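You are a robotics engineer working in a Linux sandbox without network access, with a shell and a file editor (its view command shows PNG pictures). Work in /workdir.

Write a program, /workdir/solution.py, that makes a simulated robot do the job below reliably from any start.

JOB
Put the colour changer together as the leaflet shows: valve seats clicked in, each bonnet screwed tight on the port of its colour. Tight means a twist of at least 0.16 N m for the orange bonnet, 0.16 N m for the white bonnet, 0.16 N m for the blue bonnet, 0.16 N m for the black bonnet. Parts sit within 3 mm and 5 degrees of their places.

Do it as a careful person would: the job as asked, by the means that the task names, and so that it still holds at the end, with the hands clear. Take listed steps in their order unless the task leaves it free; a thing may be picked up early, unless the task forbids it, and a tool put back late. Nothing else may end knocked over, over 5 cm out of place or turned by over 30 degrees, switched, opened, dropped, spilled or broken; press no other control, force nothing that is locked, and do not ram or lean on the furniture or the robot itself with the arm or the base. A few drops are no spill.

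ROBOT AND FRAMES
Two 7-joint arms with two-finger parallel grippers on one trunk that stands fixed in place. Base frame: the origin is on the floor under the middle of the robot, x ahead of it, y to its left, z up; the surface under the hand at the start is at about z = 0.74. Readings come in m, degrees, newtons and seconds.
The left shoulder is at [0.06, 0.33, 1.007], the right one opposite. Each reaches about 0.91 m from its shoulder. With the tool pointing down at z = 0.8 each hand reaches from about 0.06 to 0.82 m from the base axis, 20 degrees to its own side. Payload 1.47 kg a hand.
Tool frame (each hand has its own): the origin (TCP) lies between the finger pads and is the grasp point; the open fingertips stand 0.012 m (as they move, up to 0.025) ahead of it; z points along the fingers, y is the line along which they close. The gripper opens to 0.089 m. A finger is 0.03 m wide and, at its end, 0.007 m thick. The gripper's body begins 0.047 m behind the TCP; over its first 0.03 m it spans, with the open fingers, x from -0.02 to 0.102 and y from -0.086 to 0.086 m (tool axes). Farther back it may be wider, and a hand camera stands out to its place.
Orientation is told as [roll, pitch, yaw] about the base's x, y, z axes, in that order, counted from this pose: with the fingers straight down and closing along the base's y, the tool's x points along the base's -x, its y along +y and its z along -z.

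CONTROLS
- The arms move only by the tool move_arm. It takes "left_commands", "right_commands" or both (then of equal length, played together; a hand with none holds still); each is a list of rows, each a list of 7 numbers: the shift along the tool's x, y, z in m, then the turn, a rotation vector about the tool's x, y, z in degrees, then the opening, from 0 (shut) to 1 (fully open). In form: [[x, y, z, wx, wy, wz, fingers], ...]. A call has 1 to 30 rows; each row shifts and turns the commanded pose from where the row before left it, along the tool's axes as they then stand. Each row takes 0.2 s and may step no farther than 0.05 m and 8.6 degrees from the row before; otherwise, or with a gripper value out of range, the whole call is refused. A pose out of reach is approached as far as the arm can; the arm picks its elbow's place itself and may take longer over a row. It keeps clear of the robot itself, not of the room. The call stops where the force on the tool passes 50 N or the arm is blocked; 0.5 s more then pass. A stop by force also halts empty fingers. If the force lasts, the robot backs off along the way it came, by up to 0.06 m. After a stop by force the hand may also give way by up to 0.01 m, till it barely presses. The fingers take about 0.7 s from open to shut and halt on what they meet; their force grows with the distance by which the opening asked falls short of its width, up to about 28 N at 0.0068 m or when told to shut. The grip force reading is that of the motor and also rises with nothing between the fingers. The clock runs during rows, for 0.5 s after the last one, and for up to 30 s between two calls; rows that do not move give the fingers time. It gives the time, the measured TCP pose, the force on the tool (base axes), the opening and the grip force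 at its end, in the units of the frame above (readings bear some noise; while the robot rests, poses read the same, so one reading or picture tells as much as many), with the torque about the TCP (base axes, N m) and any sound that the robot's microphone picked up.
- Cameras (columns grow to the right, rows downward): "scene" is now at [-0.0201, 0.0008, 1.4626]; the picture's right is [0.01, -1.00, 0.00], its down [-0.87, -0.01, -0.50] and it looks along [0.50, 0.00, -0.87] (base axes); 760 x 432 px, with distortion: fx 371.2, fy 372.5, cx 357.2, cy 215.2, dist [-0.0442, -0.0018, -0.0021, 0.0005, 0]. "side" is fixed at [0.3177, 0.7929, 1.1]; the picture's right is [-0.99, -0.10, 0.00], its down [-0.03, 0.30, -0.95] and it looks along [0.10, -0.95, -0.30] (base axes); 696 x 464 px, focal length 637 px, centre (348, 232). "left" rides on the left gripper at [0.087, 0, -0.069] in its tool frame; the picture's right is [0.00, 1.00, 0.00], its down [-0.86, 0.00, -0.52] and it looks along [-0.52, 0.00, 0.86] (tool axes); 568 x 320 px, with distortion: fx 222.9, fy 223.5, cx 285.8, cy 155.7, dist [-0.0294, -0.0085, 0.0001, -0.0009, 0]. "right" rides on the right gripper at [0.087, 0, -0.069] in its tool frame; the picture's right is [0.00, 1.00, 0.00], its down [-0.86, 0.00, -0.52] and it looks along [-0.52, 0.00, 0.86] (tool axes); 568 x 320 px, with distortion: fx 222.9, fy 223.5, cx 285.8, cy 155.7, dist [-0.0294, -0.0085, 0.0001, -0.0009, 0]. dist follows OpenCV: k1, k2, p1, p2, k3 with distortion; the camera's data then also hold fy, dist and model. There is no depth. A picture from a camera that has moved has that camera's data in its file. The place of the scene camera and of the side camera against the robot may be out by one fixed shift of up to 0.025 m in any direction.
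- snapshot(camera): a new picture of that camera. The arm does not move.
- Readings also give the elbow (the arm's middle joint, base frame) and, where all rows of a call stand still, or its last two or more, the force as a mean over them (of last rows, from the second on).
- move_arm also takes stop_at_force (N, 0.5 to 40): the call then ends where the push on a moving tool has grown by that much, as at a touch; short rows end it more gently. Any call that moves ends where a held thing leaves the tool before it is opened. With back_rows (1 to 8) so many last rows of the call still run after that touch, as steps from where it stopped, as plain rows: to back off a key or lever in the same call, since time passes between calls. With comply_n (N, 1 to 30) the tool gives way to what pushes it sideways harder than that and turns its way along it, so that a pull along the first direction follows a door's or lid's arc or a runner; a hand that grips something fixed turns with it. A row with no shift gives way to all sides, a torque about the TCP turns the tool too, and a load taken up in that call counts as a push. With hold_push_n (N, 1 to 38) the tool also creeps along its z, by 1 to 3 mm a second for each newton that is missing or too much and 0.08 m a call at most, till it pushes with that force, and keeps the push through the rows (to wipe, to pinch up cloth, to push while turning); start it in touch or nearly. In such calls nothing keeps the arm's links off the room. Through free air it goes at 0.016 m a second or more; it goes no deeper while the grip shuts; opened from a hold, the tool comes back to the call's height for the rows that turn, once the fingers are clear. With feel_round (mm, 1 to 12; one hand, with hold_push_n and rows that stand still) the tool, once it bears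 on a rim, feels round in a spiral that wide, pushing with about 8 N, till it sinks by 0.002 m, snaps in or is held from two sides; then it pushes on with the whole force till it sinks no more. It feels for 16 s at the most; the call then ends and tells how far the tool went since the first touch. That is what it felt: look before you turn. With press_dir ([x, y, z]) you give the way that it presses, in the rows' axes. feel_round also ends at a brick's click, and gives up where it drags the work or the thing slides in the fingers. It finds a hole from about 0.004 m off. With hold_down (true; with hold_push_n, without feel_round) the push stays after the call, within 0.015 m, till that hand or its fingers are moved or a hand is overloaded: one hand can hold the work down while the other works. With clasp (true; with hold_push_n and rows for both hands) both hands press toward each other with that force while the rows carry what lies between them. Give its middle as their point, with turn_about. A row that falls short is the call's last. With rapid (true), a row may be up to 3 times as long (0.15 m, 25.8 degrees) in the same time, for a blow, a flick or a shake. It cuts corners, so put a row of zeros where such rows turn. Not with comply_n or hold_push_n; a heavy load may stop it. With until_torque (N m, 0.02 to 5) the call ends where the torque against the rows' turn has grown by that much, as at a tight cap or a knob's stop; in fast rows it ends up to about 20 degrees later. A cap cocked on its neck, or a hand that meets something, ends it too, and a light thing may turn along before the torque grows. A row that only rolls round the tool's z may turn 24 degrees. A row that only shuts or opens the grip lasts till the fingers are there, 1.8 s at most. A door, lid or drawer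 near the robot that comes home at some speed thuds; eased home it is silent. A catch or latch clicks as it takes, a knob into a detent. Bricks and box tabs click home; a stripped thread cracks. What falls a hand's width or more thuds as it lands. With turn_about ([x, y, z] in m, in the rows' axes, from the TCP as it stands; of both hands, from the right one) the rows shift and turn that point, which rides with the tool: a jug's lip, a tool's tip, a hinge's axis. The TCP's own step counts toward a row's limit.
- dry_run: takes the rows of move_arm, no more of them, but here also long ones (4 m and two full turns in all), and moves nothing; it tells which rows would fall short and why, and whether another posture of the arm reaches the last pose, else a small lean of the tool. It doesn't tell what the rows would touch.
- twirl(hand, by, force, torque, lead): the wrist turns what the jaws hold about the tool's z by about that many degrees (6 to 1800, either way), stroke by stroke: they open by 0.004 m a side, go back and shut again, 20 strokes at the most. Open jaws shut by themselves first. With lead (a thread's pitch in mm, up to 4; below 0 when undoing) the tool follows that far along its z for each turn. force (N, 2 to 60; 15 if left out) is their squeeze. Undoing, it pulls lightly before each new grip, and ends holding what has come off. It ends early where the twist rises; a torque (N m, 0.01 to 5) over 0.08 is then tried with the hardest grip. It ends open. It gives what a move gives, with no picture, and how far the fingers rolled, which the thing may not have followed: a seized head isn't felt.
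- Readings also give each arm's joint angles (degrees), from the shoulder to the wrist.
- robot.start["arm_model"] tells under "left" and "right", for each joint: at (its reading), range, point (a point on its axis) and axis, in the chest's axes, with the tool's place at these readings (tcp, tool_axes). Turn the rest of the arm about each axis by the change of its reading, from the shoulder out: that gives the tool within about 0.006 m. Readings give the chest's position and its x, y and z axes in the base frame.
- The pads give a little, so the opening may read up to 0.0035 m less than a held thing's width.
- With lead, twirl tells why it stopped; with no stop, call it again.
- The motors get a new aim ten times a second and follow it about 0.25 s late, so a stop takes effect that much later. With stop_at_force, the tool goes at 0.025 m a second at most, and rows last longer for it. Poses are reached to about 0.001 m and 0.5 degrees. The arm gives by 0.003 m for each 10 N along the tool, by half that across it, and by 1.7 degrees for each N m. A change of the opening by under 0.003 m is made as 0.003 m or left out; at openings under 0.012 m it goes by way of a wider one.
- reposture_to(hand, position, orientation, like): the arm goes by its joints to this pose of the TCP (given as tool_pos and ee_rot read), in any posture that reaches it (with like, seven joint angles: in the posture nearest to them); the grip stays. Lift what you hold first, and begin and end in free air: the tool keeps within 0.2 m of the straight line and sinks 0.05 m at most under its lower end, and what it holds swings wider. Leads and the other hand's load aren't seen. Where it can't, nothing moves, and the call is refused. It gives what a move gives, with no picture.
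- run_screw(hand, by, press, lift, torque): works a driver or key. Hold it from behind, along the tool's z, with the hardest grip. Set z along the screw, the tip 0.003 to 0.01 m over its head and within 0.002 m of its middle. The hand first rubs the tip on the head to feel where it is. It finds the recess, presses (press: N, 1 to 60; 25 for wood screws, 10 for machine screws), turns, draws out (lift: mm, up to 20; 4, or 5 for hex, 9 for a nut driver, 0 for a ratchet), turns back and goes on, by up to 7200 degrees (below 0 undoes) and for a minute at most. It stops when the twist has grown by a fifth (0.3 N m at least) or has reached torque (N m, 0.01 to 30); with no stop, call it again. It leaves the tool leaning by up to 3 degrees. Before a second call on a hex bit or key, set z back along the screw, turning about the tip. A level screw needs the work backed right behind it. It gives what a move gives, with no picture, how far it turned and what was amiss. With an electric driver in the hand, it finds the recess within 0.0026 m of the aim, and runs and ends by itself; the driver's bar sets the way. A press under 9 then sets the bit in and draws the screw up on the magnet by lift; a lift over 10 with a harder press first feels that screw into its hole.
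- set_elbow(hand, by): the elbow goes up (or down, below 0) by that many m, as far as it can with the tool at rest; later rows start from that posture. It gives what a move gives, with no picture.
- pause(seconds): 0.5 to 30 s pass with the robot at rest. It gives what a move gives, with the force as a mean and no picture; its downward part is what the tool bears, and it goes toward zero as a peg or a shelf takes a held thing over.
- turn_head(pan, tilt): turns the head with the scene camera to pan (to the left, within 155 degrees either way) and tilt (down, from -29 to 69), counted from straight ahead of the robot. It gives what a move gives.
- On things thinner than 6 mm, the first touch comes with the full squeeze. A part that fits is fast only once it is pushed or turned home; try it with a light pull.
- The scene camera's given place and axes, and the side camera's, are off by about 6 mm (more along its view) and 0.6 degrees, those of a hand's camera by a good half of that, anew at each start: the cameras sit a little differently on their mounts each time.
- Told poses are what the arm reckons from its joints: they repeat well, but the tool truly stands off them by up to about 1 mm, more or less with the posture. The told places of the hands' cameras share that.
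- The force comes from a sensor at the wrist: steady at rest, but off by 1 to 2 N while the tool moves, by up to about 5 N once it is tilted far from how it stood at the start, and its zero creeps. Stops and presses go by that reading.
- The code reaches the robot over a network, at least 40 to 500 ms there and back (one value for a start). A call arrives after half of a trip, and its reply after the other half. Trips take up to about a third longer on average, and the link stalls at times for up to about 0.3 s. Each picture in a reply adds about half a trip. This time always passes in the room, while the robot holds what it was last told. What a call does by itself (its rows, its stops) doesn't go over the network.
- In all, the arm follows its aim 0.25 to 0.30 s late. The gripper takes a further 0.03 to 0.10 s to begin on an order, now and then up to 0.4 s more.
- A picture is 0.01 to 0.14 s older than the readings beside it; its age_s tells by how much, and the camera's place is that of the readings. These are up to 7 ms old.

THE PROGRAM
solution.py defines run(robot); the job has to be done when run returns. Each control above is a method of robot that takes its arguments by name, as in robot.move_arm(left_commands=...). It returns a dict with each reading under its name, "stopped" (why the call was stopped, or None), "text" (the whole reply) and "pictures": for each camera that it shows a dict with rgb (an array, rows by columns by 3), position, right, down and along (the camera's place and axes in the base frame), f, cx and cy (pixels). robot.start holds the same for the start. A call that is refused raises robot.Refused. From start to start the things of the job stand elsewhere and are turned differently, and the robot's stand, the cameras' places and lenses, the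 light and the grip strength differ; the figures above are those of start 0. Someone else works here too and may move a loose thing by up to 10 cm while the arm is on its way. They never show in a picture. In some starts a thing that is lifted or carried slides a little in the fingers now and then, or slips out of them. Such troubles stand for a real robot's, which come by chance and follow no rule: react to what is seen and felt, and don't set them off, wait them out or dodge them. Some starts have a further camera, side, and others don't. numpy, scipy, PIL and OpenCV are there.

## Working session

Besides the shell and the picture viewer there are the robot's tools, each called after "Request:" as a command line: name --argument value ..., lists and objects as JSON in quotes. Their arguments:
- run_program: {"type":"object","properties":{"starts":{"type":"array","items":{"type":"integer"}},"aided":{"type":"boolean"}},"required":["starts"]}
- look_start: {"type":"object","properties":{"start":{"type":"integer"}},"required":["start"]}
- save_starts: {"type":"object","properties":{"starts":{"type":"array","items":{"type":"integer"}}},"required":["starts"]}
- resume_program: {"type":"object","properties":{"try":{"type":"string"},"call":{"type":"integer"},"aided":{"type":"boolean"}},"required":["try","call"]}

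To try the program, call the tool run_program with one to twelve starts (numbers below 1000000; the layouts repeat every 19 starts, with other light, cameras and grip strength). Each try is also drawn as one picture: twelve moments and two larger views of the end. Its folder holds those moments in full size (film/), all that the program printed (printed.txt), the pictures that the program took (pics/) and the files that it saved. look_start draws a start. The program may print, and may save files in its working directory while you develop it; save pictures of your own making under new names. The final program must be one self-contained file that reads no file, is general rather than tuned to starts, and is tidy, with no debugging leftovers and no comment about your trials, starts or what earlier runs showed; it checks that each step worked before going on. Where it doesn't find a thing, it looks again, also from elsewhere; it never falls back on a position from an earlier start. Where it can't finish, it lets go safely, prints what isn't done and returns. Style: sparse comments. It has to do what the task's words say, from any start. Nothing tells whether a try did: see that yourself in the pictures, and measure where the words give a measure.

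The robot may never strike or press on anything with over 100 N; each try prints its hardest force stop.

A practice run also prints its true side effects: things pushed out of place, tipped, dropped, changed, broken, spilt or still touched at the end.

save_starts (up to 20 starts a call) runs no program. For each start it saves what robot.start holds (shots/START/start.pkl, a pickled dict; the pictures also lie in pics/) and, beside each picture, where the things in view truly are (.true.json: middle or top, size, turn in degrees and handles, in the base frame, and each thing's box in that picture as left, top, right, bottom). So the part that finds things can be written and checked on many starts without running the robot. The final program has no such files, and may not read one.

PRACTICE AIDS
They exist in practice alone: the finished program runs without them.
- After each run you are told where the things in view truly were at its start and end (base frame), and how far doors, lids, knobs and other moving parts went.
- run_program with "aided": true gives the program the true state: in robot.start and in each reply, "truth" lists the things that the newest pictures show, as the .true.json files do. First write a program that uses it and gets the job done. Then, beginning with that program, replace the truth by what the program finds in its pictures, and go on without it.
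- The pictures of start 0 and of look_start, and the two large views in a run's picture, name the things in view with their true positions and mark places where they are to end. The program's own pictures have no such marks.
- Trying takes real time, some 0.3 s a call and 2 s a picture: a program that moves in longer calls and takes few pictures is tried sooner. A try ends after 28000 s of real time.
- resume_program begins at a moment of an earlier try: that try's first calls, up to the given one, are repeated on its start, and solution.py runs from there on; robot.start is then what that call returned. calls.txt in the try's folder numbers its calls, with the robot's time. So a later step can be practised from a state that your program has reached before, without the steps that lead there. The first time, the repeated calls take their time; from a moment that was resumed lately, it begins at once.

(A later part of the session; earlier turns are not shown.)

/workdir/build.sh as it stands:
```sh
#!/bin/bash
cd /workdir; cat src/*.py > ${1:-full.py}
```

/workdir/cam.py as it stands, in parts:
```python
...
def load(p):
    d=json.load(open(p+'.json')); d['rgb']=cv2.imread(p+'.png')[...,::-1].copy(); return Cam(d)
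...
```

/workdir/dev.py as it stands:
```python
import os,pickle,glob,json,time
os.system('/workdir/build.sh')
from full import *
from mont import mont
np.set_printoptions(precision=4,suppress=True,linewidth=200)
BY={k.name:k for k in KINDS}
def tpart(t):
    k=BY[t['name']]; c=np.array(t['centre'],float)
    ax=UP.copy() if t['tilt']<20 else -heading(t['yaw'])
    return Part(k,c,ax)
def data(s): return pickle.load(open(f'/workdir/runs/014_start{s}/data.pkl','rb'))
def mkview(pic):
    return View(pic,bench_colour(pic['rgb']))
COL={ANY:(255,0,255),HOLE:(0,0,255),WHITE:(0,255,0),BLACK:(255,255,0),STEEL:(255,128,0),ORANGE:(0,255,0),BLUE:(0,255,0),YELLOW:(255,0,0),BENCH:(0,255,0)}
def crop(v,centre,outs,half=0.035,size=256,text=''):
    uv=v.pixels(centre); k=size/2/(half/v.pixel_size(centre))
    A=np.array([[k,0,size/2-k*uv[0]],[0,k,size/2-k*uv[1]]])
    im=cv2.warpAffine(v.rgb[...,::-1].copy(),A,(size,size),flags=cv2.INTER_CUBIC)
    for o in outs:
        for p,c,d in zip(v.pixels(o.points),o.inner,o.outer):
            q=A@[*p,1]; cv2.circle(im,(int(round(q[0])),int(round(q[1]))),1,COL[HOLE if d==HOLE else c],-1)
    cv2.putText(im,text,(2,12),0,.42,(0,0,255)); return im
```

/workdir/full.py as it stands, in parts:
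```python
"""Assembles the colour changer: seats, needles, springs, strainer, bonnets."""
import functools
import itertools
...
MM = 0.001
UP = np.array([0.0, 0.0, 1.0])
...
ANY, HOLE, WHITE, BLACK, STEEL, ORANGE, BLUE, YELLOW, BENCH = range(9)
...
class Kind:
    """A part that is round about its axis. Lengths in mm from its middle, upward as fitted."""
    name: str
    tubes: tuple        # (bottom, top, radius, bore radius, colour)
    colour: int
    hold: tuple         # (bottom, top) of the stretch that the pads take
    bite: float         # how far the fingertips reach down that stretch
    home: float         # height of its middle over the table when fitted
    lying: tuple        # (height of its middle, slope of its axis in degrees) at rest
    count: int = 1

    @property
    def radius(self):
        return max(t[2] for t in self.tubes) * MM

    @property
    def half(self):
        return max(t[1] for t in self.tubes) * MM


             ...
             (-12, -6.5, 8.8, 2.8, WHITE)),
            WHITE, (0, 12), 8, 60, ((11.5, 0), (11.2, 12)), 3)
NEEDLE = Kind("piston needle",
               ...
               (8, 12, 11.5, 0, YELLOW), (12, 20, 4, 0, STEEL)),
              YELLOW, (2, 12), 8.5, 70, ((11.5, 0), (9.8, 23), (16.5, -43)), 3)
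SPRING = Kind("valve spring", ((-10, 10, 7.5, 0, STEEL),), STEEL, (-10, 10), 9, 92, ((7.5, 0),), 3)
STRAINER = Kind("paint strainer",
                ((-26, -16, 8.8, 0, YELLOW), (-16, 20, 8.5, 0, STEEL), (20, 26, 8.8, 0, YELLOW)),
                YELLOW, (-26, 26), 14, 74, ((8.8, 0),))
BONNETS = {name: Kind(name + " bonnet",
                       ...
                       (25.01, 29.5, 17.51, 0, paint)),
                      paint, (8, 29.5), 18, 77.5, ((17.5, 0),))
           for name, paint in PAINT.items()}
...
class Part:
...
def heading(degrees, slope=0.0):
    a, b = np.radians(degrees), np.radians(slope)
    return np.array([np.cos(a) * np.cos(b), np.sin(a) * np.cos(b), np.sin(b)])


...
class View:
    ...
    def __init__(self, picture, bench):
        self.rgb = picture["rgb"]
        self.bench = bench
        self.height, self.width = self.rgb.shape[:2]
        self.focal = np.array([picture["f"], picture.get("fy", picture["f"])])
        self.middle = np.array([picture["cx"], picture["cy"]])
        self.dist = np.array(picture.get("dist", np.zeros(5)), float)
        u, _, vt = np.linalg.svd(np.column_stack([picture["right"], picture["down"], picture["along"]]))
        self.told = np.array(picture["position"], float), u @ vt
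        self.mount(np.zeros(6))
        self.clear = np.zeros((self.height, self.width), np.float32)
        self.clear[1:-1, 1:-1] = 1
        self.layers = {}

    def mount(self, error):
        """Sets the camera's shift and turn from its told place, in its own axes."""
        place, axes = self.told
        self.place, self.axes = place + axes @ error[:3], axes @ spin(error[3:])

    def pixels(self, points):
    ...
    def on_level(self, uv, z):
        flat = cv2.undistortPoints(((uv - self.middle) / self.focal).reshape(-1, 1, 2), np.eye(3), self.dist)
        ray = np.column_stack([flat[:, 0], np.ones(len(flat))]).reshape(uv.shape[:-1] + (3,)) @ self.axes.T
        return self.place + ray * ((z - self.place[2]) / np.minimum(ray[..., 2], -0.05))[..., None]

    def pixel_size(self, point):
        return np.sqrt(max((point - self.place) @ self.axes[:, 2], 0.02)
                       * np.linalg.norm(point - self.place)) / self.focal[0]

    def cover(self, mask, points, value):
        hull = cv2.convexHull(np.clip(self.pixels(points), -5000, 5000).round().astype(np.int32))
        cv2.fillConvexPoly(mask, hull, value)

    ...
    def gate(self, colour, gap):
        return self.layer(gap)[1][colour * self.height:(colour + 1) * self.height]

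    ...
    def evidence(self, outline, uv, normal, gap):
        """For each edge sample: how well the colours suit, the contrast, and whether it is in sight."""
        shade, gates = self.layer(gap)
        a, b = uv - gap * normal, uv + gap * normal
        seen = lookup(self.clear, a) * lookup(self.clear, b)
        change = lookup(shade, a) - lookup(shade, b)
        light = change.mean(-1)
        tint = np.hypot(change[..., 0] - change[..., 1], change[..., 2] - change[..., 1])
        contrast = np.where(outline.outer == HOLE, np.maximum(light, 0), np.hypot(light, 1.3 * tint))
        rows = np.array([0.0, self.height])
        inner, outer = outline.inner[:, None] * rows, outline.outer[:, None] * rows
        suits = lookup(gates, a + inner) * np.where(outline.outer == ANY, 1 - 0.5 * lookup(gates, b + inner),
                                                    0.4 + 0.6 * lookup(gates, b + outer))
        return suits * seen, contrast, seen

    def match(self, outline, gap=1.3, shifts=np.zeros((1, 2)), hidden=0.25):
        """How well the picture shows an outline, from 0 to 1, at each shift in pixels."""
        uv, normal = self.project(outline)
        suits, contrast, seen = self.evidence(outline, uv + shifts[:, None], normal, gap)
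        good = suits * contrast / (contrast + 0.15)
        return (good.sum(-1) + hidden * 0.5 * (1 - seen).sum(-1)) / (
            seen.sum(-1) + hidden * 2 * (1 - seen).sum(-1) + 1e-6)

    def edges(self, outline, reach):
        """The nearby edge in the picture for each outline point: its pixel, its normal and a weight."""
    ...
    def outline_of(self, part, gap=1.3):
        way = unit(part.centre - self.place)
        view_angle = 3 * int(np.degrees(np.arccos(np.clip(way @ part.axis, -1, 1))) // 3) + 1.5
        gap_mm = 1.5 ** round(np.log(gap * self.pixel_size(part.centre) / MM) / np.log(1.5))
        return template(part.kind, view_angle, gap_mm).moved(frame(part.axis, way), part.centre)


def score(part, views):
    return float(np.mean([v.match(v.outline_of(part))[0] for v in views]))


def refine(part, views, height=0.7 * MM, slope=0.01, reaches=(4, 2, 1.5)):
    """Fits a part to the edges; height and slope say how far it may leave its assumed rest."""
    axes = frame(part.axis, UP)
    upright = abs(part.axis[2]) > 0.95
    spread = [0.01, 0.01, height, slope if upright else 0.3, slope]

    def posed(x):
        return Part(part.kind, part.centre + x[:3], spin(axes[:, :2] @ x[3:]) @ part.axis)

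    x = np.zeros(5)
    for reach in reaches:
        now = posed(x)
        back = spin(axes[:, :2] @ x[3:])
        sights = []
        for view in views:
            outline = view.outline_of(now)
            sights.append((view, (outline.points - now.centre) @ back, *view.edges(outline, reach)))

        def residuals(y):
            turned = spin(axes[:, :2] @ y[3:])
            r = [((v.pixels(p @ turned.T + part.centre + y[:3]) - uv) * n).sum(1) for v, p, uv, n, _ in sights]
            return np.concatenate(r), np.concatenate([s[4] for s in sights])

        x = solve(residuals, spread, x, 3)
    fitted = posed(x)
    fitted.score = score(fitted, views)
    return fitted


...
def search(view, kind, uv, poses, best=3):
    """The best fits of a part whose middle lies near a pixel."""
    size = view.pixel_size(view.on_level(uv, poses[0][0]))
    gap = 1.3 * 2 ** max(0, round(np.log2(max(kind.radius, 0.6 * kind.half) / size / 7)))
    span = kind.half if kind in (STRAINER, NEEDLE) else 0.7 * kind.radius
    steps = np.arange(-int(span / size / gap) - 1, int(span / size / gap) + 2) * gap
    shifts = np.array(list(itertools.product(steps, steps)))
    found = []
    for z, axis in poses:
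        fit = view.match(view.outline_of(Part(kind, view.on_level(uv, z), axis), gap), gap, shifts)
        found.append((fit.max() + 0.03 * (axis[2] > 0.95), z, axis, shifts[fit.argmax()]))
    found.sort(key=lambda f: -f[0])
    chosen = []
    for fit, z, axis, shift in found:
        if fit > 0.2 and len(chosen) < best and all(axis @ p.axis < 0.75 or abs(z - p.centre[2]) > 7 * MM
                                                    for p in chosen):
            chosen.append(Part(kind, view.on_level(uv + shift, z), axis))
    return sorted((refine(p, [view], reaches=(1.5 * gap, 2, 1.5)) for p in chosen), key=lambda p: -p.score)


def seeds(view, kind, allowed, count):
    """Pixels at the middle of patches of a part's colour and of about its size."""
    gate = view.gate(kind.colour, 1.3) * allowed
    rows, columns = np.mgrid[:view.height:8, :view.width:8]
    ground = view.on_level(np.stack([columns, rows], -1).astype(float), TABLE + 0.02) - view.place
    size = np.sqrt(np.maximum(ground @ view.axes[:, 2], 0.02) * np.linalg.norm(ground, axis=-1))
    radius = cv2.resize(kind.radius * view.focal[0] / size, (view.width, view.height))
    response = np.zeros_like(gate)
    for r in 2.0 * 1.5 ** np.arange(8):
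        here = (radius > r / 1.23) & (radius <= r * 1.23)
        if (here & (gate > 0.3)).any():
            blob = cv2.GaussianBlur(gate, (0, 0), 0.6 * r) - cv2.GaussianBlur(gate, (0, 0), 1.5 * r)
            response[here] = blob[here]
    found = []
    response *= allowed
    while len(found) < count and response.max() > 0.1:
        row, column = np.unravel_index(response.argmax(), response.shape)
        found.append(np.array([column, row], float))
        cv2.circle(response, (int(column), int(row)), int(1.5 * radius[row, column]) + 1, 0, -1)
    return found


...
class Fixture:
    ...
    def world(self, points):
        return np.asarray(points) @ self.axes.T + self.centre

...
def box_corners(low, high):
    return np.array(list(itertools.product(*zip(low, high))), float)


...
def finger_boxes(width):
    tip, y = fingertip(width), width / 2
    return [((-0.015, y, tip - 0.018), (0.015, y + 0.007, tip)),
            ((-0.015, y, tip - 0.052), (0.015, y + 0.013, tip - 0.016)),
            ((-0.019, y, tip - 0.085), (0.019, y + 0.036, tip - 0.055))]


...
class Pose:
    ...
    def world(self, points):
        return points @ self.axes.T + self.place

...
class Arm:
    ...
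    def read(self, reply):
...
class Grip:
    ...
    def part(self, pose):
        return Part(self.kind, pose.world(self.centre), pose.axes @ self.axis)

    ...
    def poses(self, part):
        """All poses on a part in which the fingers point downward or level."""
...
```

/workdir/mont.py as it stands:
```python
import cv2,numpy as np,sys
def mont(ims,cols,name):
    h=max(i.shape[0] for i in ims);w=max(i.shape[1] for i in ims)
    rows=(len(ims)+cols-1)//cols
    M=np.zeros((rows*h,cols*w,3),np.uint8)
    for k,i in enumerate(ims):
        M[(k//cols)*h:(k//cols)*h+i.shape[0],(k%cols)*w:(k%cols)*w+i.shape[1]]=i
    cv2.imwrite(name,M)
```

Request:
run_program --starts '[2,3,5,8,11,14]' --aided true

```text
start 2: the program ran to its end; ended at 158 s after 141 calls; force stops 0; side effects: none; picture: runs/017_start2/film.png
truly, at the start (base frame, m): piston needle middle [0.397, -0.04, 0.772], turned 90.0 degrees; valve spring middle [0.349, -0.04, 0.76], turned 90.0 degrees; piston needle middle [0.397, -0.09, 0.772], turned 90.0 degrees; valve spring middle [0.349, -0.09, 0.76], turned 90.0 degrees; piston needle middle [0.397, -0.14, 0.772], turned 90.0 degrees; valve spring middle [0.349, -0.14, 0.76], turned 90.0 degrees; paint strainer middle [0.449, -0.054, 0.766], turned 43.0 degrees; valve seat middle [0.317, 0.054, 0.752], turned 117.0 degrees; valve seat middle [0.468, 0.146, 0.752], turned 80.0 degrees; valve seat middle [0.319, 0.262, 0.752], turned 75.0 degrees; orange bonnet middle [0.313, 0.125, 0.757], turned -100.0 degrees; white bonnet middle [0.455, 0.242, 0.757], turned 143.0 degrees; blue bonnet middle [0.423, 0.064, 0.757], turned -152.0 degrees; black bonnet middle [0.404, 0.164, 0.757], turned 110.0 degrees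; needle stand middle [0.373, -0.09, 0.757], turned -90.0 degrees; leaflet middle [0.729, 0.026, 0.873], turned -93.0 degrees
truly, at the end (base frame, m): 
truly, parts that move: sample box right side turns from 90 (shut) to 0 (open) degrees: 0 at the start, 0 to 0 on the way, 0 at the end
left [ 0.0024  0.0004  0.0013  0.0022  0.0028 -0.0002] Fixture(centre=array([0.5382, 0.0596, 0.788 ]), yaw=np.float64(-0.002380391014446205), score=0.0)
piston needle 0.0228
  -> [0.438, -0.054, 0.751] 92 -163.0 [-0.009  -0.0642]
valve spring 0.0148
  -> [0.356, -0.054, 0.757] 90 112.0 [-0.0289 -0.0171]
valve seat 0.022
paint strainer 0.0177
piston needle 0.0228
valve spring 0.0144
valve seat 0.0224

start 3: the program ran to its end; ended at 215 s after 171 calls; force stops 0; side effects: none; picture: runs/017_start3/film.png
truly, at the start (base frame, m): piston needle middle [0.491, -0.153, 0.772], turned 92.0 degrees; valve spring middle [0.443, -0.155, 0.76], turned 92.0 degrees; piston needle middle [0.493, -0.203, 0.772], turned 92.0 degrees; valve spring middle [0.445, -0.205, 0.76], turned 92.0 degrees; piston needle middle [0.495, -0.253, 0.772], turned 92.0 degrees; valve spring middle [0.447, -0.255, 0.76], turned 92.0 degrees; paint strainer middle [0.523, 0.093, 0.766], turned -155.0 degrees; valve seat middle [0.491, 0.136, 0.752], turned -60.0 degrees; valve seat middle [0.488, -0.082, 0.752], turned 132.0 degrees; valve seat middle [0.547, -0.01, 0.752], turned 133.0 degrees; orange bonnet middle [0.665, 0.203, 0.757], turned 104.0 degrees; white bonnet middle [0.467, 0.034, 0.757], turned 152.0 degrees; blue bonnet middle [0.591, -0.229, 0.757], turned -66.0 degrees; black bonnet middle [0.374, 0.084, 0.757], turned 117.0 degrees; needle stand middle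 [0.469, -0.204, 0.757], turned -88.0 degrees
truly, at the end (base frame, m): piston needle middle [0.546, -0.133, 0.751], turned 120.0 degrees; valve spring middle [0.422, -0.105, 0.747], turned 135.0 degrees; piston needle middle [0.491, -0.153, 0.772], turned 71.0 degrees; valve spring middle [0.525, -0.134, 0.747], turned 117.0 degrees; piston needle middle [0.495, -0.253, 0.772], turned 92.0 degrees; valve spring middle [0.447, -0.254, 0.76], turned 92.0 degrees; paint strainer middle [0.404, -0.237, 0.754], turned 42.0 degrees; valve seat middle [0.53, 0.011, 0.75], turned -43.0 degrees; valve seat middle [0.4, 0.043, 0.751], turned -88.0 degrees; valve seat middle [0.547, -0.01, 0.752], turned 133.0 degrees; orange bonnet middle [0.665, 0.203, 0.757], turned 104.0 degrees; white bonnet middle [0.467, 0.034, 0.757], turned 152.0 degrees; blue bonnet middle [0.591, -0.229, 0.757], turned -66.0 degrees; black bonnet middle [0.369, 0.084, 0.757], turned -156.0 degrees; primed cover middle [0.683, 0.51, 0.755], turned -88.0 degrees
right [-0.0004 -0.0007 -0.0027 -0.002   0.0031 -0.0005] Fixture(centre=array([ 0.6375, -0.0396,  0.7879]), yaw=np.float64(-0.0014090333142028268), score=0.0)
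piston needle 0.0223
  -> [0.546, -0.133, 0.751] 92 119.0 [ 0.0197 -0.0807]
valve spring 0.0144
  -> [0.422, -0.105, 0.747] 90 135.0 [-0.0803 -0.0767]
valve seat 0.0229
  -> [0.53, 0.011, 0.75] 79 -43.0 [0.0277 0.0393]
paint strainer 0.0176
  -> [0.404, -0.238, 0.754] 103 42.0 [-0.0638  0.0121]
piston needle 0.0223
  -> [0.491, -0.153, 0.772] 0 71.0 [0.0009 0.0113]
valve spring 0.0144
  -> [0.525, -0.134, 0.747] 90 117.0 [ 0.0227 -0.0217]
valve seat 0.022
  -> [0.4, 0.043, 0.751] 90 -88.0 [0.0057 0.0593]

start 5: the program ran to its end; ended at 176 s after 153 calls; force stops 0; side effects: cc needle1 on the floor; picture: runs/017_start5/film.png
truly, at the start (base frame, m): piston needle middle [0.506, -0.111, 0.772], turned 86.0 degrees; valve spring middle [0.458, -0.107, 0.76], turned 86.0 degrees; piston needle middle [0.502, -0.161, 0.772], turned 86.0 degrees; valve spring middle [0.454, -0.157, 0.76], turned 86.0 degrees; piston needle middle [0.498, -0.211, 0.772], turned 86.0 degrees; valve spring middle [0.45, -0.207, 0.76], turned 86.0 degrees; paint strainer middle [0.378, 0.312, 0.766], turned -41.0 degrees; valve seat middle [0.333, -0.08, 0.752], turned 91.0 degrees; valve seat middle [0.345, 0.03, 0.752], turned -103.0 degrees; valve seat middle [0.367, -0.155, 0.752], turned -62.0 degrees; orange bonnet middle [0.518, 0.258, 0.757], turned 42.0 degrees; white bonnet middle [0.379, 0.119, 0.757], turned 59.0 degrees; blue bonnet middle [0.5, -0.049, 0.758], turned -123.0 degrees; black bonnet middle [0.438, -0.009, 0.757], turned 49.0 degrees; needle stand middle [0.478, -0.159, 0.757], turned -94.0 degrees; red sample middle [0.637, -0.35, 0.755], turned -87.0 degrees
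truly, at the end (base frame, m): piston needle middle [0.475, -0.199, 0.759], turned 103.0 degrees; valve spring middle [0.515, 0.148, 0.75], turned -174.0 degrees; piston needle middle [-0.283, -0.867, 0.011], turned -101.0 degrees; valve spring middle [0.476, 0.176, 0.75], turned 127.0 degrees; piston needle middle [0.498, -0.211, 0.772], turned 85.0 degrees; valve spring middle [0.451, -0.207, 0.76], turned 85.0 degrees; paint strainer middle [0.378, 0.312, 0.766], turned -41.0 degrees; valve seat middle [0.469, -0.176, 0.76], turned -4.0 degrees; valve seat middle [0.417, 0.119, 0.75], turned 34.0 degrees; valve seat middle [0.367, -0.155, 0.752], turned -62.0 degrees; orange bonnet middle [0.518, 0.258, 0.757], turned 42.0 degrees; white bonnet middle [0.369, 0.125, 0.758], turned 149.0 degrees; blue bonnet middle [0.5, -0.049, 0.758], turned -123.0 degrees; black bonnet middle [0.438, -0.009, 0.757], turned 49.0 degrees; primed cover middle [0.633, 0.56, 0.755], turned -88.0 degrees; sample box right front ear middle [0.623, -0.506, 0.741], turned to -0.0 degrees (shut 90.0, open 0.0)
truly, parts that move: sample box right front ear turns from 90 (shut) to 0 (open) degrees: -0 at the start, -0 to -0 on the way, -0 at the end
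right [-0.0048  0.0035  0.0032 -0.0045 -0.0023 -0.0011] Fixture(centre=array([0.5874, 0.0108, 0.788 ]), yaw=np.float64(0.007526861168830144), score=0.0)
piston needle 0.0224
  -> [0.495, -0.189, 0.766] 135 90.0 [ 0.038  -0.0084]
valve spring 0.0143
  -> [0.515, 0.148, 0.75] 0 -174.0 [ 0.044  -0.0076]
valve seat 0.0224
  -> [0.47, -0.175, 0.76] 79 -6.0 [-0.0155  0.0161]
piston needle 0.0224
  -> [0.476, -0.199, 0.759] 64 102.0 [-0.115   0.0054]
valve spring 0.0143
  -> [0.476, 0.176, 0.75] 0 127.0 [-0.019   0.1404]
valve seat 0.0227
  -> [0.417, 0.119, 0.75] 79 34.0 [0.006  0.0354]

start 8: the program ran to its end; ended at 158 s after 144 calls; force stops 0; side effects: none; picture: runs/017_start8/film.png
truly, at the start (base frame, m): piston needle middle [0.424, -0.134, 0.772], turned 79.0 degrees; valve spring middle [0.377, -0.125, 0.76], turned 79.0 degrees; piston needle middle [0.415, -0.183, 0.772], turned 79.0 degrees; valve spring middle [0.368, -0.174, 0.76], turned 79.0 degrees; piston needle middle [0.406, -0.232, 0.772], turned 79.0 degrees; valve spring middle [0.358, -0.223, 0.76], turned 79.0 degrees; paint strainer middle [0.286, -0.267, 0.766], turned 59.0 degrees; valve seat middle [0.294, 0.089, 0.752], turned -121.0 degrees; valve seat middle [0.363, 0.057, 0.752], turned -69.0 degrees; valve seat middle [0.483, 0.269, 0.752], turned 12.0 degrees; orange bonnet middle [0.404, -0.021, 0.757], turned -28.0 degrees; white bonnet middle [0.384, 0.162, 0.757], turned -21.0 degrees; blue bonnet middle [0.547, 0.183, 0.757], turned -27.0 degrees; black bonnet middle [0.302, 0.185, 0.757], turned -133.0 degrees; needle stand middle [0.391, -0.178, 0.757], turned -101.0 degrees; red sample middle [0.587, -0.4, 0.755], turned -87.0 degrees
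truly, at the end (base frame, m): piston needle middle [0.328, 0.025, 0.751], turned 162.0 degrees; valve spring middle [0.466, -0.093, 0.75], turned 92.0 degrees; piston needle middle [0.415, -0.182, 0.772], turned 80.0 degrees; valve spring middle [0.366, -0.19, 0.757], turned 3.0 degrees; piston needle middle [0.406, -0.232, 0.772], turned 80.0 degrees; valve spring middle [0.359, -0.223, 0.76], turned 80.0 degrees; paint strainer middle [0.286, -0.267, 0.766], turned 59.0 degrees; valve seat middle [0.572, 0.126, 0.75], turned 105.0 degrees; valve seat middle [0.362, 0.057, 0.752], turned -75.0 degrees; valve seat middle [0.483, 0.269, 0.752], turned 12.0 degrees; orange bonnet middle [0.404, -0.021, 0.757], turned -28.0 degrees; white bonnet middle [0.384, 0.162, 0.757], turned -21.0 degrees; blue bonnet middle [0.559, 0.211, 0.758], turned 66.0 degrees; black bonnet middle [0.302, 0.185, 0.757], turned -133.0 degrees; primed cover middle [0.583, 0.51, 0.755], turned -88.0 degrees; sample box right front ear middle [0.573, -0.556, 0.741], turned to -0.0 degrees (shut 90.0, open 0.0)
truly, parts that move: sample box right front ear turns from 90 (shut) to 0 (open) degrees: -0 at the start, -0 to -0 on the way, -0 at the end
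right [-0.0012  0.0036  0.0024  0.0001  0.0029 -0.001 ] Fixture(centre=array([ 0.5377, -0.0397,  0.788 ]), yaw=np.float64(-0.006476068543474712), score=0.0)
piston needle 0.0228
  -> [0.328, 0.025, 0.751] 92 162.0 [0.0278 0.0565]
valve spring 0.015
  -> [0.466, -0.093, 0.75] 0 92.0 [ 0.0098 -0.0135]
valve seat 0.0221
  -> [0.572, 0.126, 0.75] 79 105.0 [0.1398 0.0495]
piston needle 0.0224
the piston needle slipped out of the right hand
  -> [0.415, -0.182, 0.772] 0 80.0 [-0.0003  0.0017]
valve spring 0.0143
the valve spring slipped out of the right hand
  -> [0.366, -0.19, 0.757] 90 3.0 [-0.0019 -0.0162]
valve seat 0.0228
DRY right hand would fall short: row 13, 14, 15, 16, 17, 18, 19, 20 (row 13: the arm is stretched; short by 0.031 m and 1.0 degrees; no clear posture reaches the last pose from here) [(array([0.3627, 0.0568, 0.8213]), 203, array([ 54.5,  16. ,  -2.6, 122.7,   1.3,  41.4, -24.1]))]
DRY right hand would fall short: row 13, 14, 15, 16, 17, 18, 19, 20 (row 13: the arm is stretched; short by 0.031 m and 1.0 degrees; no clear posture reaches the last pose from here) [(array([0.3627, 0.0568, 0.8213]), 203, array([ 54.5,  16. ,  -2.6, 122.7,   1.3,  41.4, -24.1]))]
the right arm can't get there
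  -> [0.362, 0.057, 0.752] 0 -75.0 [-0.0007  0.0007]

start 11: the program ran to its end; ended at 218 s after 174 calls; force stops 0; side effects: none; picture: runs/017_start11/film.png
truly, at the start (base frame, m): piston needle middle [0.325, -0.069, 0.772], turned 91.0 degrees; valve spring middle [0.277, -0.07, 0.76], turned 91.0 degrees; piston needle middle [0.326, -0.119, 0.772], turned 91.0 degrees; valve spring middle [0.278, -0.12, 0.76], turned 91.0 degrees; piston needle middle [0.326, -0.169, 0.772], turned 91.0 degrees; valve spring middle [0.278, -0.17, 0.76], turned 91.0 degrees; paint strainer middle [0.338, 0.054, 0.766], turned -139.0 degrees; valve seat middle [0.378, -0.01, 0.752], turned -69.0 degrees; valve seat middle [0.357, 0.214, 0.752], turned -120.0 degrees; valve seat middle [0.361, 0.311, 0.752], turned 63.0 degrees; orange bonnet middle [0.526, -0.203, 0.757], turned -118.0 degrees; white bonnet middle [0.264, 0.083, 0.757], turned -92.0 degrees; blue bonnet middle [0.447, 0.277, 0.757], turned -105.0 degrees; black bonnet middle [0.392, -0.082, 0.757], turned 176.0 degrees; needle stand middle [0.302, -0.12, 0.757], turned -89.0 degrees; primed cover middle [0.533, 0.45, 0.755], turned -93.0 degrees
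truly, at the end (base frame, m): piston needle middle [0.323, 0.036, 0.751], turned -163.0 degrees; valve spring middle [0.311, 0.224, 0.747], turned -170.0 degrees; piston needle middle [0.367, -0.192, 0.756], turned 97.0 degrees; valve spring middle [0.618, -0.172, 0.747], turned -17.0 degrees; piston needle middle [0.327, -0.169, 0.772], turned 91.0 degrees; valve spring middle [0.279, -0.17, 0.76], turned 91.0 degrees; paint strainer middle [0.334, 0.155, 0.749], turned 168.0 degrees; valve seat middle [0.226, 0.13, 0.751], turned 157.0 degrees; valve seat middle [0.428, 0.233, 0.752], turned -109.0 degrees; valve seat middle [0.361, 0.311, 0.752], turned 63.0 degrees; orange bonnet middle [0.526, -0.203, 0.757], turned -118.0 degrees; white bonnet middle [0.264, 0.083, 0.757], turned -92.0 degrees; blue bonnet middle [0.447, 0.277, 0.757], turned -105.0 degrees; black bonnet middle [0.392, -0.082, 0.757], turned 176.0 degrees; primed cover middle [0.533, 0.56, 0.755], turned -88.0 degrees; primed cover middle [0.533, 0.45, 0.755], turned -93.0 degrees
right [ 0.002   0.002   0.0014 -0.0007  0.0012  0.0004] Fixture(centre=array([0.4876, 0.0102, 0.788 ]), yaw=np.float64(0.004286026200344763), score=0.0)
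piston needle 0.0227
  -> [0.323, 0.036, 0.751] 92 -163.0 [0.0147 0.0389]
valve spring 0.0147
  -> [0.311, 0.224, 0.747] 90 -170.0 [-0.0093  0.0709]
valve seat 0.0227
  -> [0.226, 0.13, 0.751] 90 157.0 [-0.0943 -0.0231]
paint strainer 0.0175
  -> [0.334, 0.155, 0.749] 90 168.0 [0.0137 0.0619]
piston needle 0.0227
  -> [0.367, -0.192, 0.756] 135 97.0 [-0.0613  0.0029]
valve spring 0.0143
  -> [0.618, -0.172, 0.747] 90 -17.0 [ 0.1365 -0.1477]
valve seat 0.022
  -> [0.428, 0.233, 0.752] 0 -109.0 [0.0957 0.1399]

start 14: the program ran to its end; ended at 251 s after 172 calls; force stops 0; side effects: none; picture: runs/017_start14/film.png
truly, at the start (base frame, m): piston needle middle [0.371, -0.063, 0.772], turned 77.0 degrees; valve spring middle [0.324, -0.053, 0.76], turned 77.0 degrees; piston needle middle [0.36, -0.112, 0.772], turned 77.0 degrees; valve spring middle [0.313, -0.102, 0.76], turned 77.0 degrees; piston needle middle [0.349, -0.161, 0.772], turned 77.0 degrees; valve spring middle [0.302, -0.151, 0.76], turned 77.0 degrees; paint strainer middle [0.352, 0.119, 0.766], turned -115.0 degrees; valve seat middle [0.393, -0.226, 0.752], turned 76.0 degrees; valve seat middle [0.263, 0.16, 0.752], turned -126.0 degrees; valve seat middle [0.282, 0.273, 0.752], turned 30.0 degrees; orange bonnet middle [0.229, -0.156, 0.757], turned 1.0 degrees; white bonnet middle [0.303, 0.04, 0.757], turned -35.0 degrees; blue bonnet middle [0.407, 0.047, 0.757], turned -11.0 degrees; black bonnet middle [0.353, 0.18, 0.757], turned 171.0 degrees; needle stand middle [0.336, -0.107, 0.757], turned -103.0 degrees; red sample middle [0.537, -0.35, 0.755], turned -87.0 degrees
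truly, at the end (base frame, m): piston needle middle [0.266, -0.128, 0.751], turned 12.0 degrees; valve spring middle [0.318, -0.067, 0.757], turned 107.0 degrees; piston needle middle [0.442, -0.081, 0.751], turned 104.0 degrees; valve spring middle [0.453, -0.1, 0.758], turned 13.0 degrees; piston needle middle [0.349, -0.161, 0.772], turned 78.0 degrees; valve spring middle [0.3, -0.169, 0.757], turned -171.0 degrees; paint strainer middle [0.436, -0.154, 0.749], turned -120.0 degrees; valve seat middle [0.43, 0.087, 0.752], turned 12.0 degrees; valve seat middle [0.256, 0.187, 0.752], turned -130.0 degrees; valve seat middle [0.282, 0.273, 0.752], turned 30.0 degrees; orange bonnet middle [0.226, -0.161, 0.758], turned -87.0 degrees; white bonnet middle [0.303, 0.04, 0.757], turned -35.0 degrees; blue bonnet middle [0.407, 0.061, 0.757], turned 79.0 degrees; black bonnet middle [0.353, 0.18, 0.757], turned 171.0 degrees; primed cover middle [0.533, 0.56, 0.755], turned -88.0 degrees; primed cover middle [0.533, 0.45, 0.755], turned -93.0 degrees
truly, parts that move: sample box right front ear turns from 90 (shut) to 0 (open) degrees: -0 at the start, -0 to -0 on the way, -0 at the end
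right [-0.0008 -0.002  -0.008  -0.0006  0.0041  0.0007] Fixture(centre=array([0.489 , 0.0101, 0.7878]), yaw=np.float64(0.0030300116582468203), score=0.0)
piston needle 0.0227
  -> [0.266, -0.128, 0.751] 92 12.0 [-0.0504 -0.0035]
valve spring 0.0149
  -> [0.318, -0.067, 0.757] 90 107.0 [-0.0417 -0.001 ]
valve seat 0.0219
  -> [0.426, 0.07, 0.752] 180 9.0 [ 0.0264 -0.0441]
paint strainer 0.0175
  -> [0.436, -0.154, 0.749] 90 -120.0 [ 0.0244 -0.0161]
piston needle 0.0227
  -> [0.444, -0.078, 0.752] 92 120.0 [ 0.0444 -0.0721]
valve spring 0.0149
  -> [0.453, -0.1, 0.758] 0 13.0 [ 0.0024 -0.0876]
valve seat 0.0227
  -> [0.256, 0.187, 0.752] 0 -130.0 [0.0004 0.0009]
```

```bash
cd /workdir
cat >> dev.py <<'E'
RUNS=['016_start0']+[f'017_start{s}' for s in (2,3,5,8,11,14)]
def drops(r): return pickle.load(open(f'/workdir/runs/{r}/data.pkl','rb'))
def hview(d):
    v=mkview(d['pic'])
    if d.get('err') is not None: v.mount(d['err'])
    if 'w' in d:
        for (low, high), side in itertools.product(finger_boxes(d['w']), (1, -1)):
            corners = box_corners(np.subtract(low, [MM, 0.5 * MM, MM]), np.add(high, MM))
            v.cover(v.clear, Pose(d['p'],d['R']).world(corners * [1, side, 1]), 0)
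    return v
E
cat > t5.py <<'E'
from dev import *
import sys
best={}
for r in RUNS:
    for i,d in enumerate(drops(r)):
        if d['tag']!='close': continue
        v=hview(d)
        for t in d['truth']:
            if t['name'] not in BY or t['tilt']<20: continue
            P=np.array(t['centre']); uv=v.pixels(P); dep=np.linalg.norm(P-v.place)
            if 40<uv[0]<528 and 35<uv[1]<190: best.setdefault(t['name'],[]).append((dep,r,i,v,t))
ims=[]
for n in ('valve seat','piston needle','valve spring','paint strainer'):
    L=sorted(best[n],key=lambda a:a[0]); k=BY[n]
    for dep,r,i,v,t in L[:8]:
        c=np.array(t['centre']); ps=[refine(Part(k,c,heading(a,90-t['tilt'])),[v]) for a in range(0,360,15)] if t['tilt']<170 else [refine(Part(k,c,-UP),[v])]
        q=max(ps,key=lambda p:p.score)
        ims.append(crop(v,q.centre,[v.outline_of(q)],1.35*max(k.half,.014),230,text=f'{r[9:]}/{i} t{t["tilt"]} s{q.score:.2f} {((q.centre-c)*1000).round(1)}'))
mont(ims,8,'v/a.png')
E
python3 t5.py
```

```text
(no output)
```

View /workdir/v/a.png

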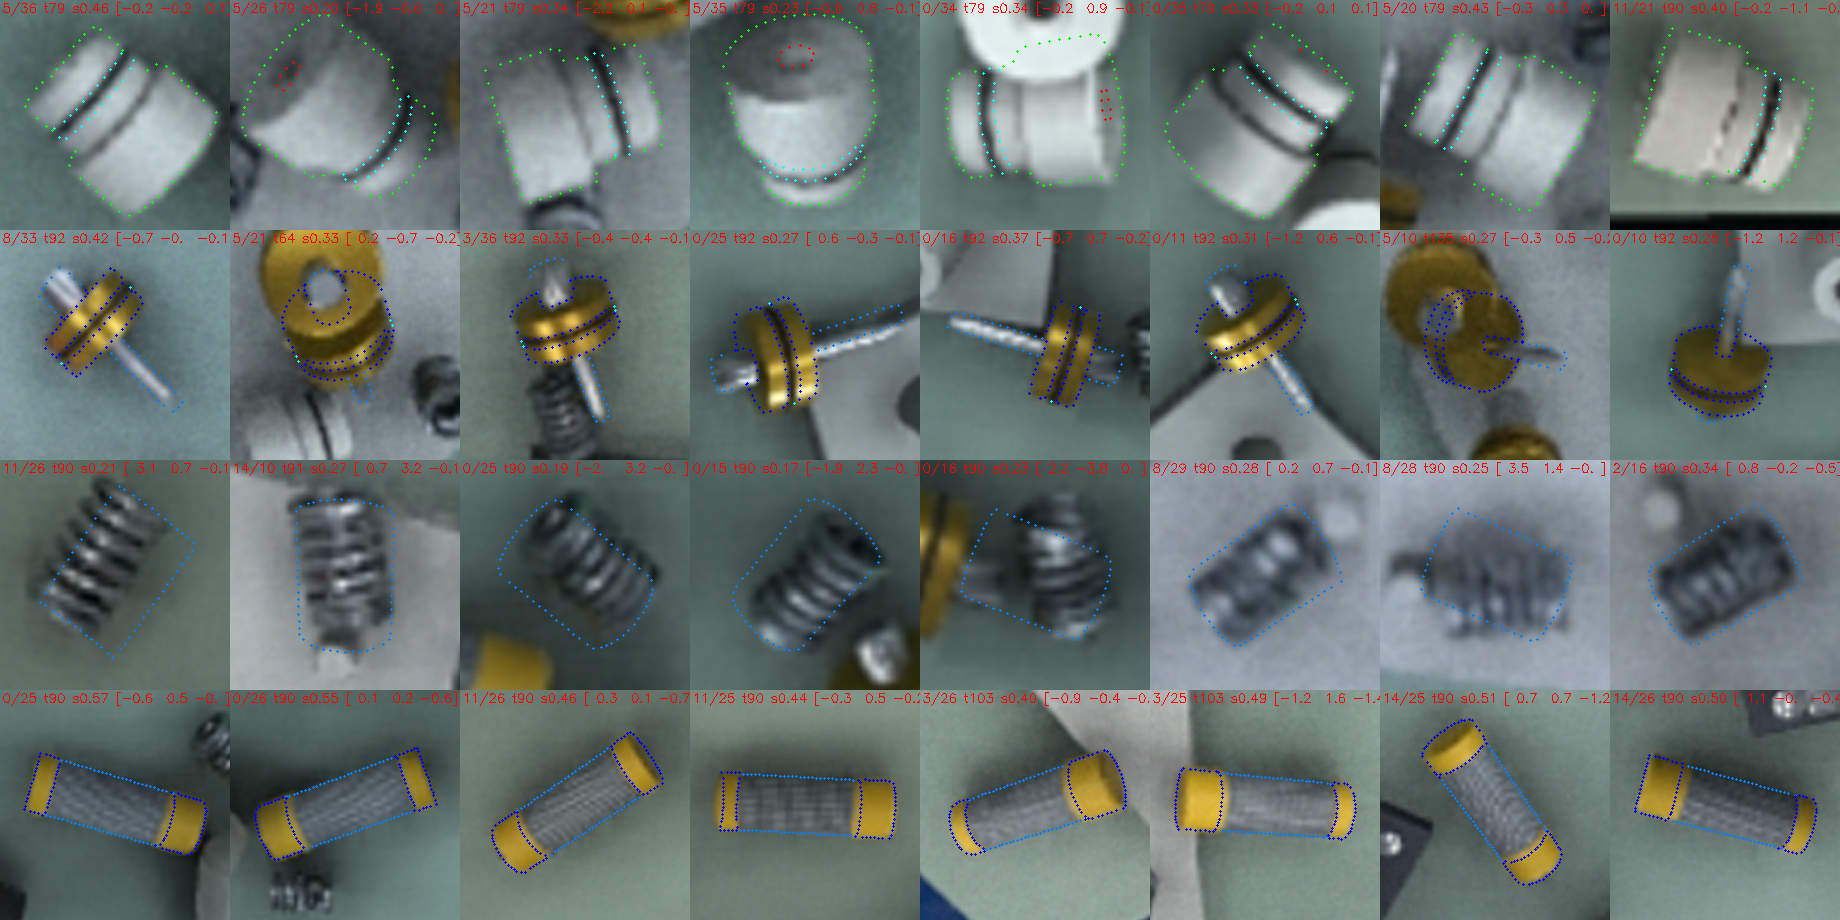

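```bash
cd /workdir; python3 - <<'E'
s=open('src/10_base.py').read()
s=s.replace('''    colour: int
    hold''','''    colour: int
    girth: float        # the radius that the fingers meet
    hold''').replace("return max(t[2] for t in self.tubes) * MM","return self.girth * MM")
s=s.replace("WHITE, (0, 12), 8,","WHITE, 11.5, (0, 12), 8,").replace("YELLOW, (2, 12), 8.5","YELLOW, 11.5, (2, 12), 8.5")
s=s.replace("((-10, 10, 7.5, 0, STEEL),), STEEL, (-10","((-10, 10, 6.3, 0, BLACK),), BLACK, 7.5, (-10").replace("YELLOW, (-26, 26)","YELLOW, 8.8, (-26, 26)").replace("paint, (8, 29.5)","paint, 17.5, (8, 29.5)")
s=s.replace("import functools","import copy\nimport functools")
open('src/10_base.py','w').write(s)
s=open('src/20_vision.py').read()
s=s.replace('''        self.layers = {}

''','''        self.layers, self.dulled = {}, None

    def suited_to(self, kind):
        """For the spring, the picture without the glints on its coils."""
        if kind is not SPRING:
            return self
        if self.dulled is None:
            self.dulled = copy.copy(self)
            self.dulled.rgb = cv2.morphologyEx(self.rgb, cv2.MORPH_OPEN, cv2.getStructuringElement(cv2.MORPH_ELLIPSE, (5, 5)))
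            self.dulled.layers = {}
        return self.dulled

''',1)
s=s.replace('''        contrast = np.where(outline.outer == HOLE, np.maximum(light, 0), np.hypot(light, 1.3 * tint))
''','''        contrast = np.where(outline.outer == HOLE, np.maximum(light, 0),
                            np.where(outline.inner == BLACK, np.maximum(-light, 0), np.hypot(light, 1.3 * tint)))
''')
s=s.replace("[v.match(v.outline_of(part))[0] for v in views]","[v.suited_to(part.kind).match(v.outline_of(part))[0] for v in views]")
s=s.replace("*view.edges(outline, reach)))","*view.suited_to(part.kind).edges(outline, reach)))")
s=s.replace("    size = view.pixel_size(view.on_level(uv, poses[0][0]))","    view = view.suited_to(kind)\n    size = view.pixel_size(view.on_level(uv, poses[0][0]))")
s=s.replace("gate = view.gate(kind.colour, 1.3) * allowed","gate = view.suited_to(kind).gate(kind.colour, 1.3) * allowed")
s=s.replace("        if self.dulled is None:\n","        if self.dulled is None:\n").replace("            self.dulled.layers = {}\n","            self.dulled.layers, self.dulled.dulled = {}, self.dulled\n")
open('src/20_vision.py','w').write(s)
E
cat > t6.py <<'E'
from dev import *
import full,dataclasses
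best={}
for r in RUNS:
    for i,d in enumerate(drops(r)):
        if d['tag'] not in('close','pre','drop'): continue
        v=hview(d)
        for t in d['truth']:
            if t['name'] not in BY: continue
            P=np.array(t['centre']); uv=v.pixels(P); dep=np.linalg.norm(P-v.place)
            if 60<uv[0]<508 and 45<uv[1]<170 and dep<.24 and P[2]<.78: best.setdefault(t['name'].replace('orange','blue'),[]).append((dep,r,i,v,t))
Wt,Y,B,S=WHITE,YELLOW,BLACK,STEEL
M={'valve seat':([11.5,8.8,-5.5,-7.5,2.8,0],lambda R,r,a,b,h,z,c=0:((z,12,R,h,Wt),(a,z,r,h,Wt),(b,a,r,h,B),(-12,b,r,h,Wt))),
'piston needle':([11.3,2,5.5,8,11,1.8,3.8,20],lambda R,a,b,c_,d,r,s,e,c=0:((-20,a,r,0,S),(a,b,R,0,Y),(b,c_,R,0,B),(c_,d,R,0,Y),(d,e,s,0,S))),
'valve spring':([6.3,10],lambda r,h,c=0:((-h,h,r,0,B),)),
'paint strainer':([8.8,8.5,-16,20],lambda R,r,a,b,c=0:((-26,a,R,0,Y),(a,b,r,0,S),(b,26,R,0,Y))),
'blue bonnet':([16.5,17.5,14,8,29.5],lambda r,R,h,z,L,c=0:((-L,z,r,h,c),(z,25,R,h,c),(25,26,R,0,HOLE),(25.01,L,R+.01,0,c)))}
for n,(x,mk) in M.items():
    L=sorted(best[n],key=lambda a:a[0]); ly=[l for l in L if l[4]['tilt']>20][:12]; up=[l for l in L if l[4]['tilt']<5][:12]; P=[]
    for dep,r,i,v,t in ly+up:
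        k=BY[t['name']]; c=np.array(t['centre'])
        ps=[refine(Part(k,c,heading(a,90-t['tilt'])),[v]) for a in range(0,360,20)] if 5<t['tilt']<170 else [refine(Part(k,c,UP*np.sign(90-t['tilt'])),[v])]
        P.append((max(ps,key=lambda p:p.score),v,c))
    def ev(x,keep=False):
        ks={}; sc=[]; er=[]
        for j,(p,v,c) in enumerate(P):
            k=ks.setdefault(p.kind.colour,dataclasses.replace(p.kind,tubes=mk(*x,c=p.kind.colour)))
            if n=='valve spring': full.SPRING=k
            q=refine(Part(k,np.r_[p.centre[:2],c[2]],p.axis),[v],reaches=(1.5,)); o=v.outline_of(q); uv,nn,w=v.suited_to(k).edges(o,2)
            res=((v.pixels(o.points)-uv)*nn).sum(1); sc.append((w*np.exp(-res**2/.8)).sum()/max(w.sum(),1)); er.append(np.linalg.norm((q.centre-c)[:2]))
        return np.mean(sc),np.mean(er)*1000
    x=np.array(x,float); b=ev(x); print(n,len(ly),len(up),b)
    for step in (.6,.3):
        for j in range(len(x)):
            for sg in (1,-1):
                for _ in range(4):
                    y=x.copy(); y[j]+=sg*step; e=ev(y)
                    if e[0]>b[0]+.001: x,b=y,e
                    else: break
    print('   ',x,b); full.SPRING=SPRING
E
time python3 t6.py
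```

```text
valve seat 12 12 (np.float64(0.7600604564642), np.float64(0.8259064880356999))
    [11.5  8.8 -5.5 -7.2  0.4  0.9] (np.float64(0.8228525800903627), np.float64(0.8057189591954426))
piston needle 12 12 (np.float64(0.6733870729161096), np.float64(0.7934570437538794))
    [11.3  2.   6.1  6.8 11.   1.2  3.2 20. ] (np.float64(0.7214096943200278), np.float64(0.7780701762965673))
valve spring 12 12 (np.float64(0.6540201929264405), np.float64(1.1905334362230766))
    [6.6 9.4] (np.float64(0.6808526114329783), np.float64(1.0812602119591568))
paint strainer 12 12 (np.float64(0.7450749879710946), np.float64(0.8459691395608897))
    [  8.5   8.5 -13.9  20. ] (np.float64(0.7995909721071545), np.float64(0.8044380660772371))
blue bonnet 12 0 (np.float64(0.6376490661021995), np.float64(0.8112048223749484))
    [17.1 17.8 14.   7.7 29.2] (np.float64(0.7157134177679002), np.float64(0.7829369976598928))
real	0m32.294s
user	0m31.638s
sys	0m0.841s
```

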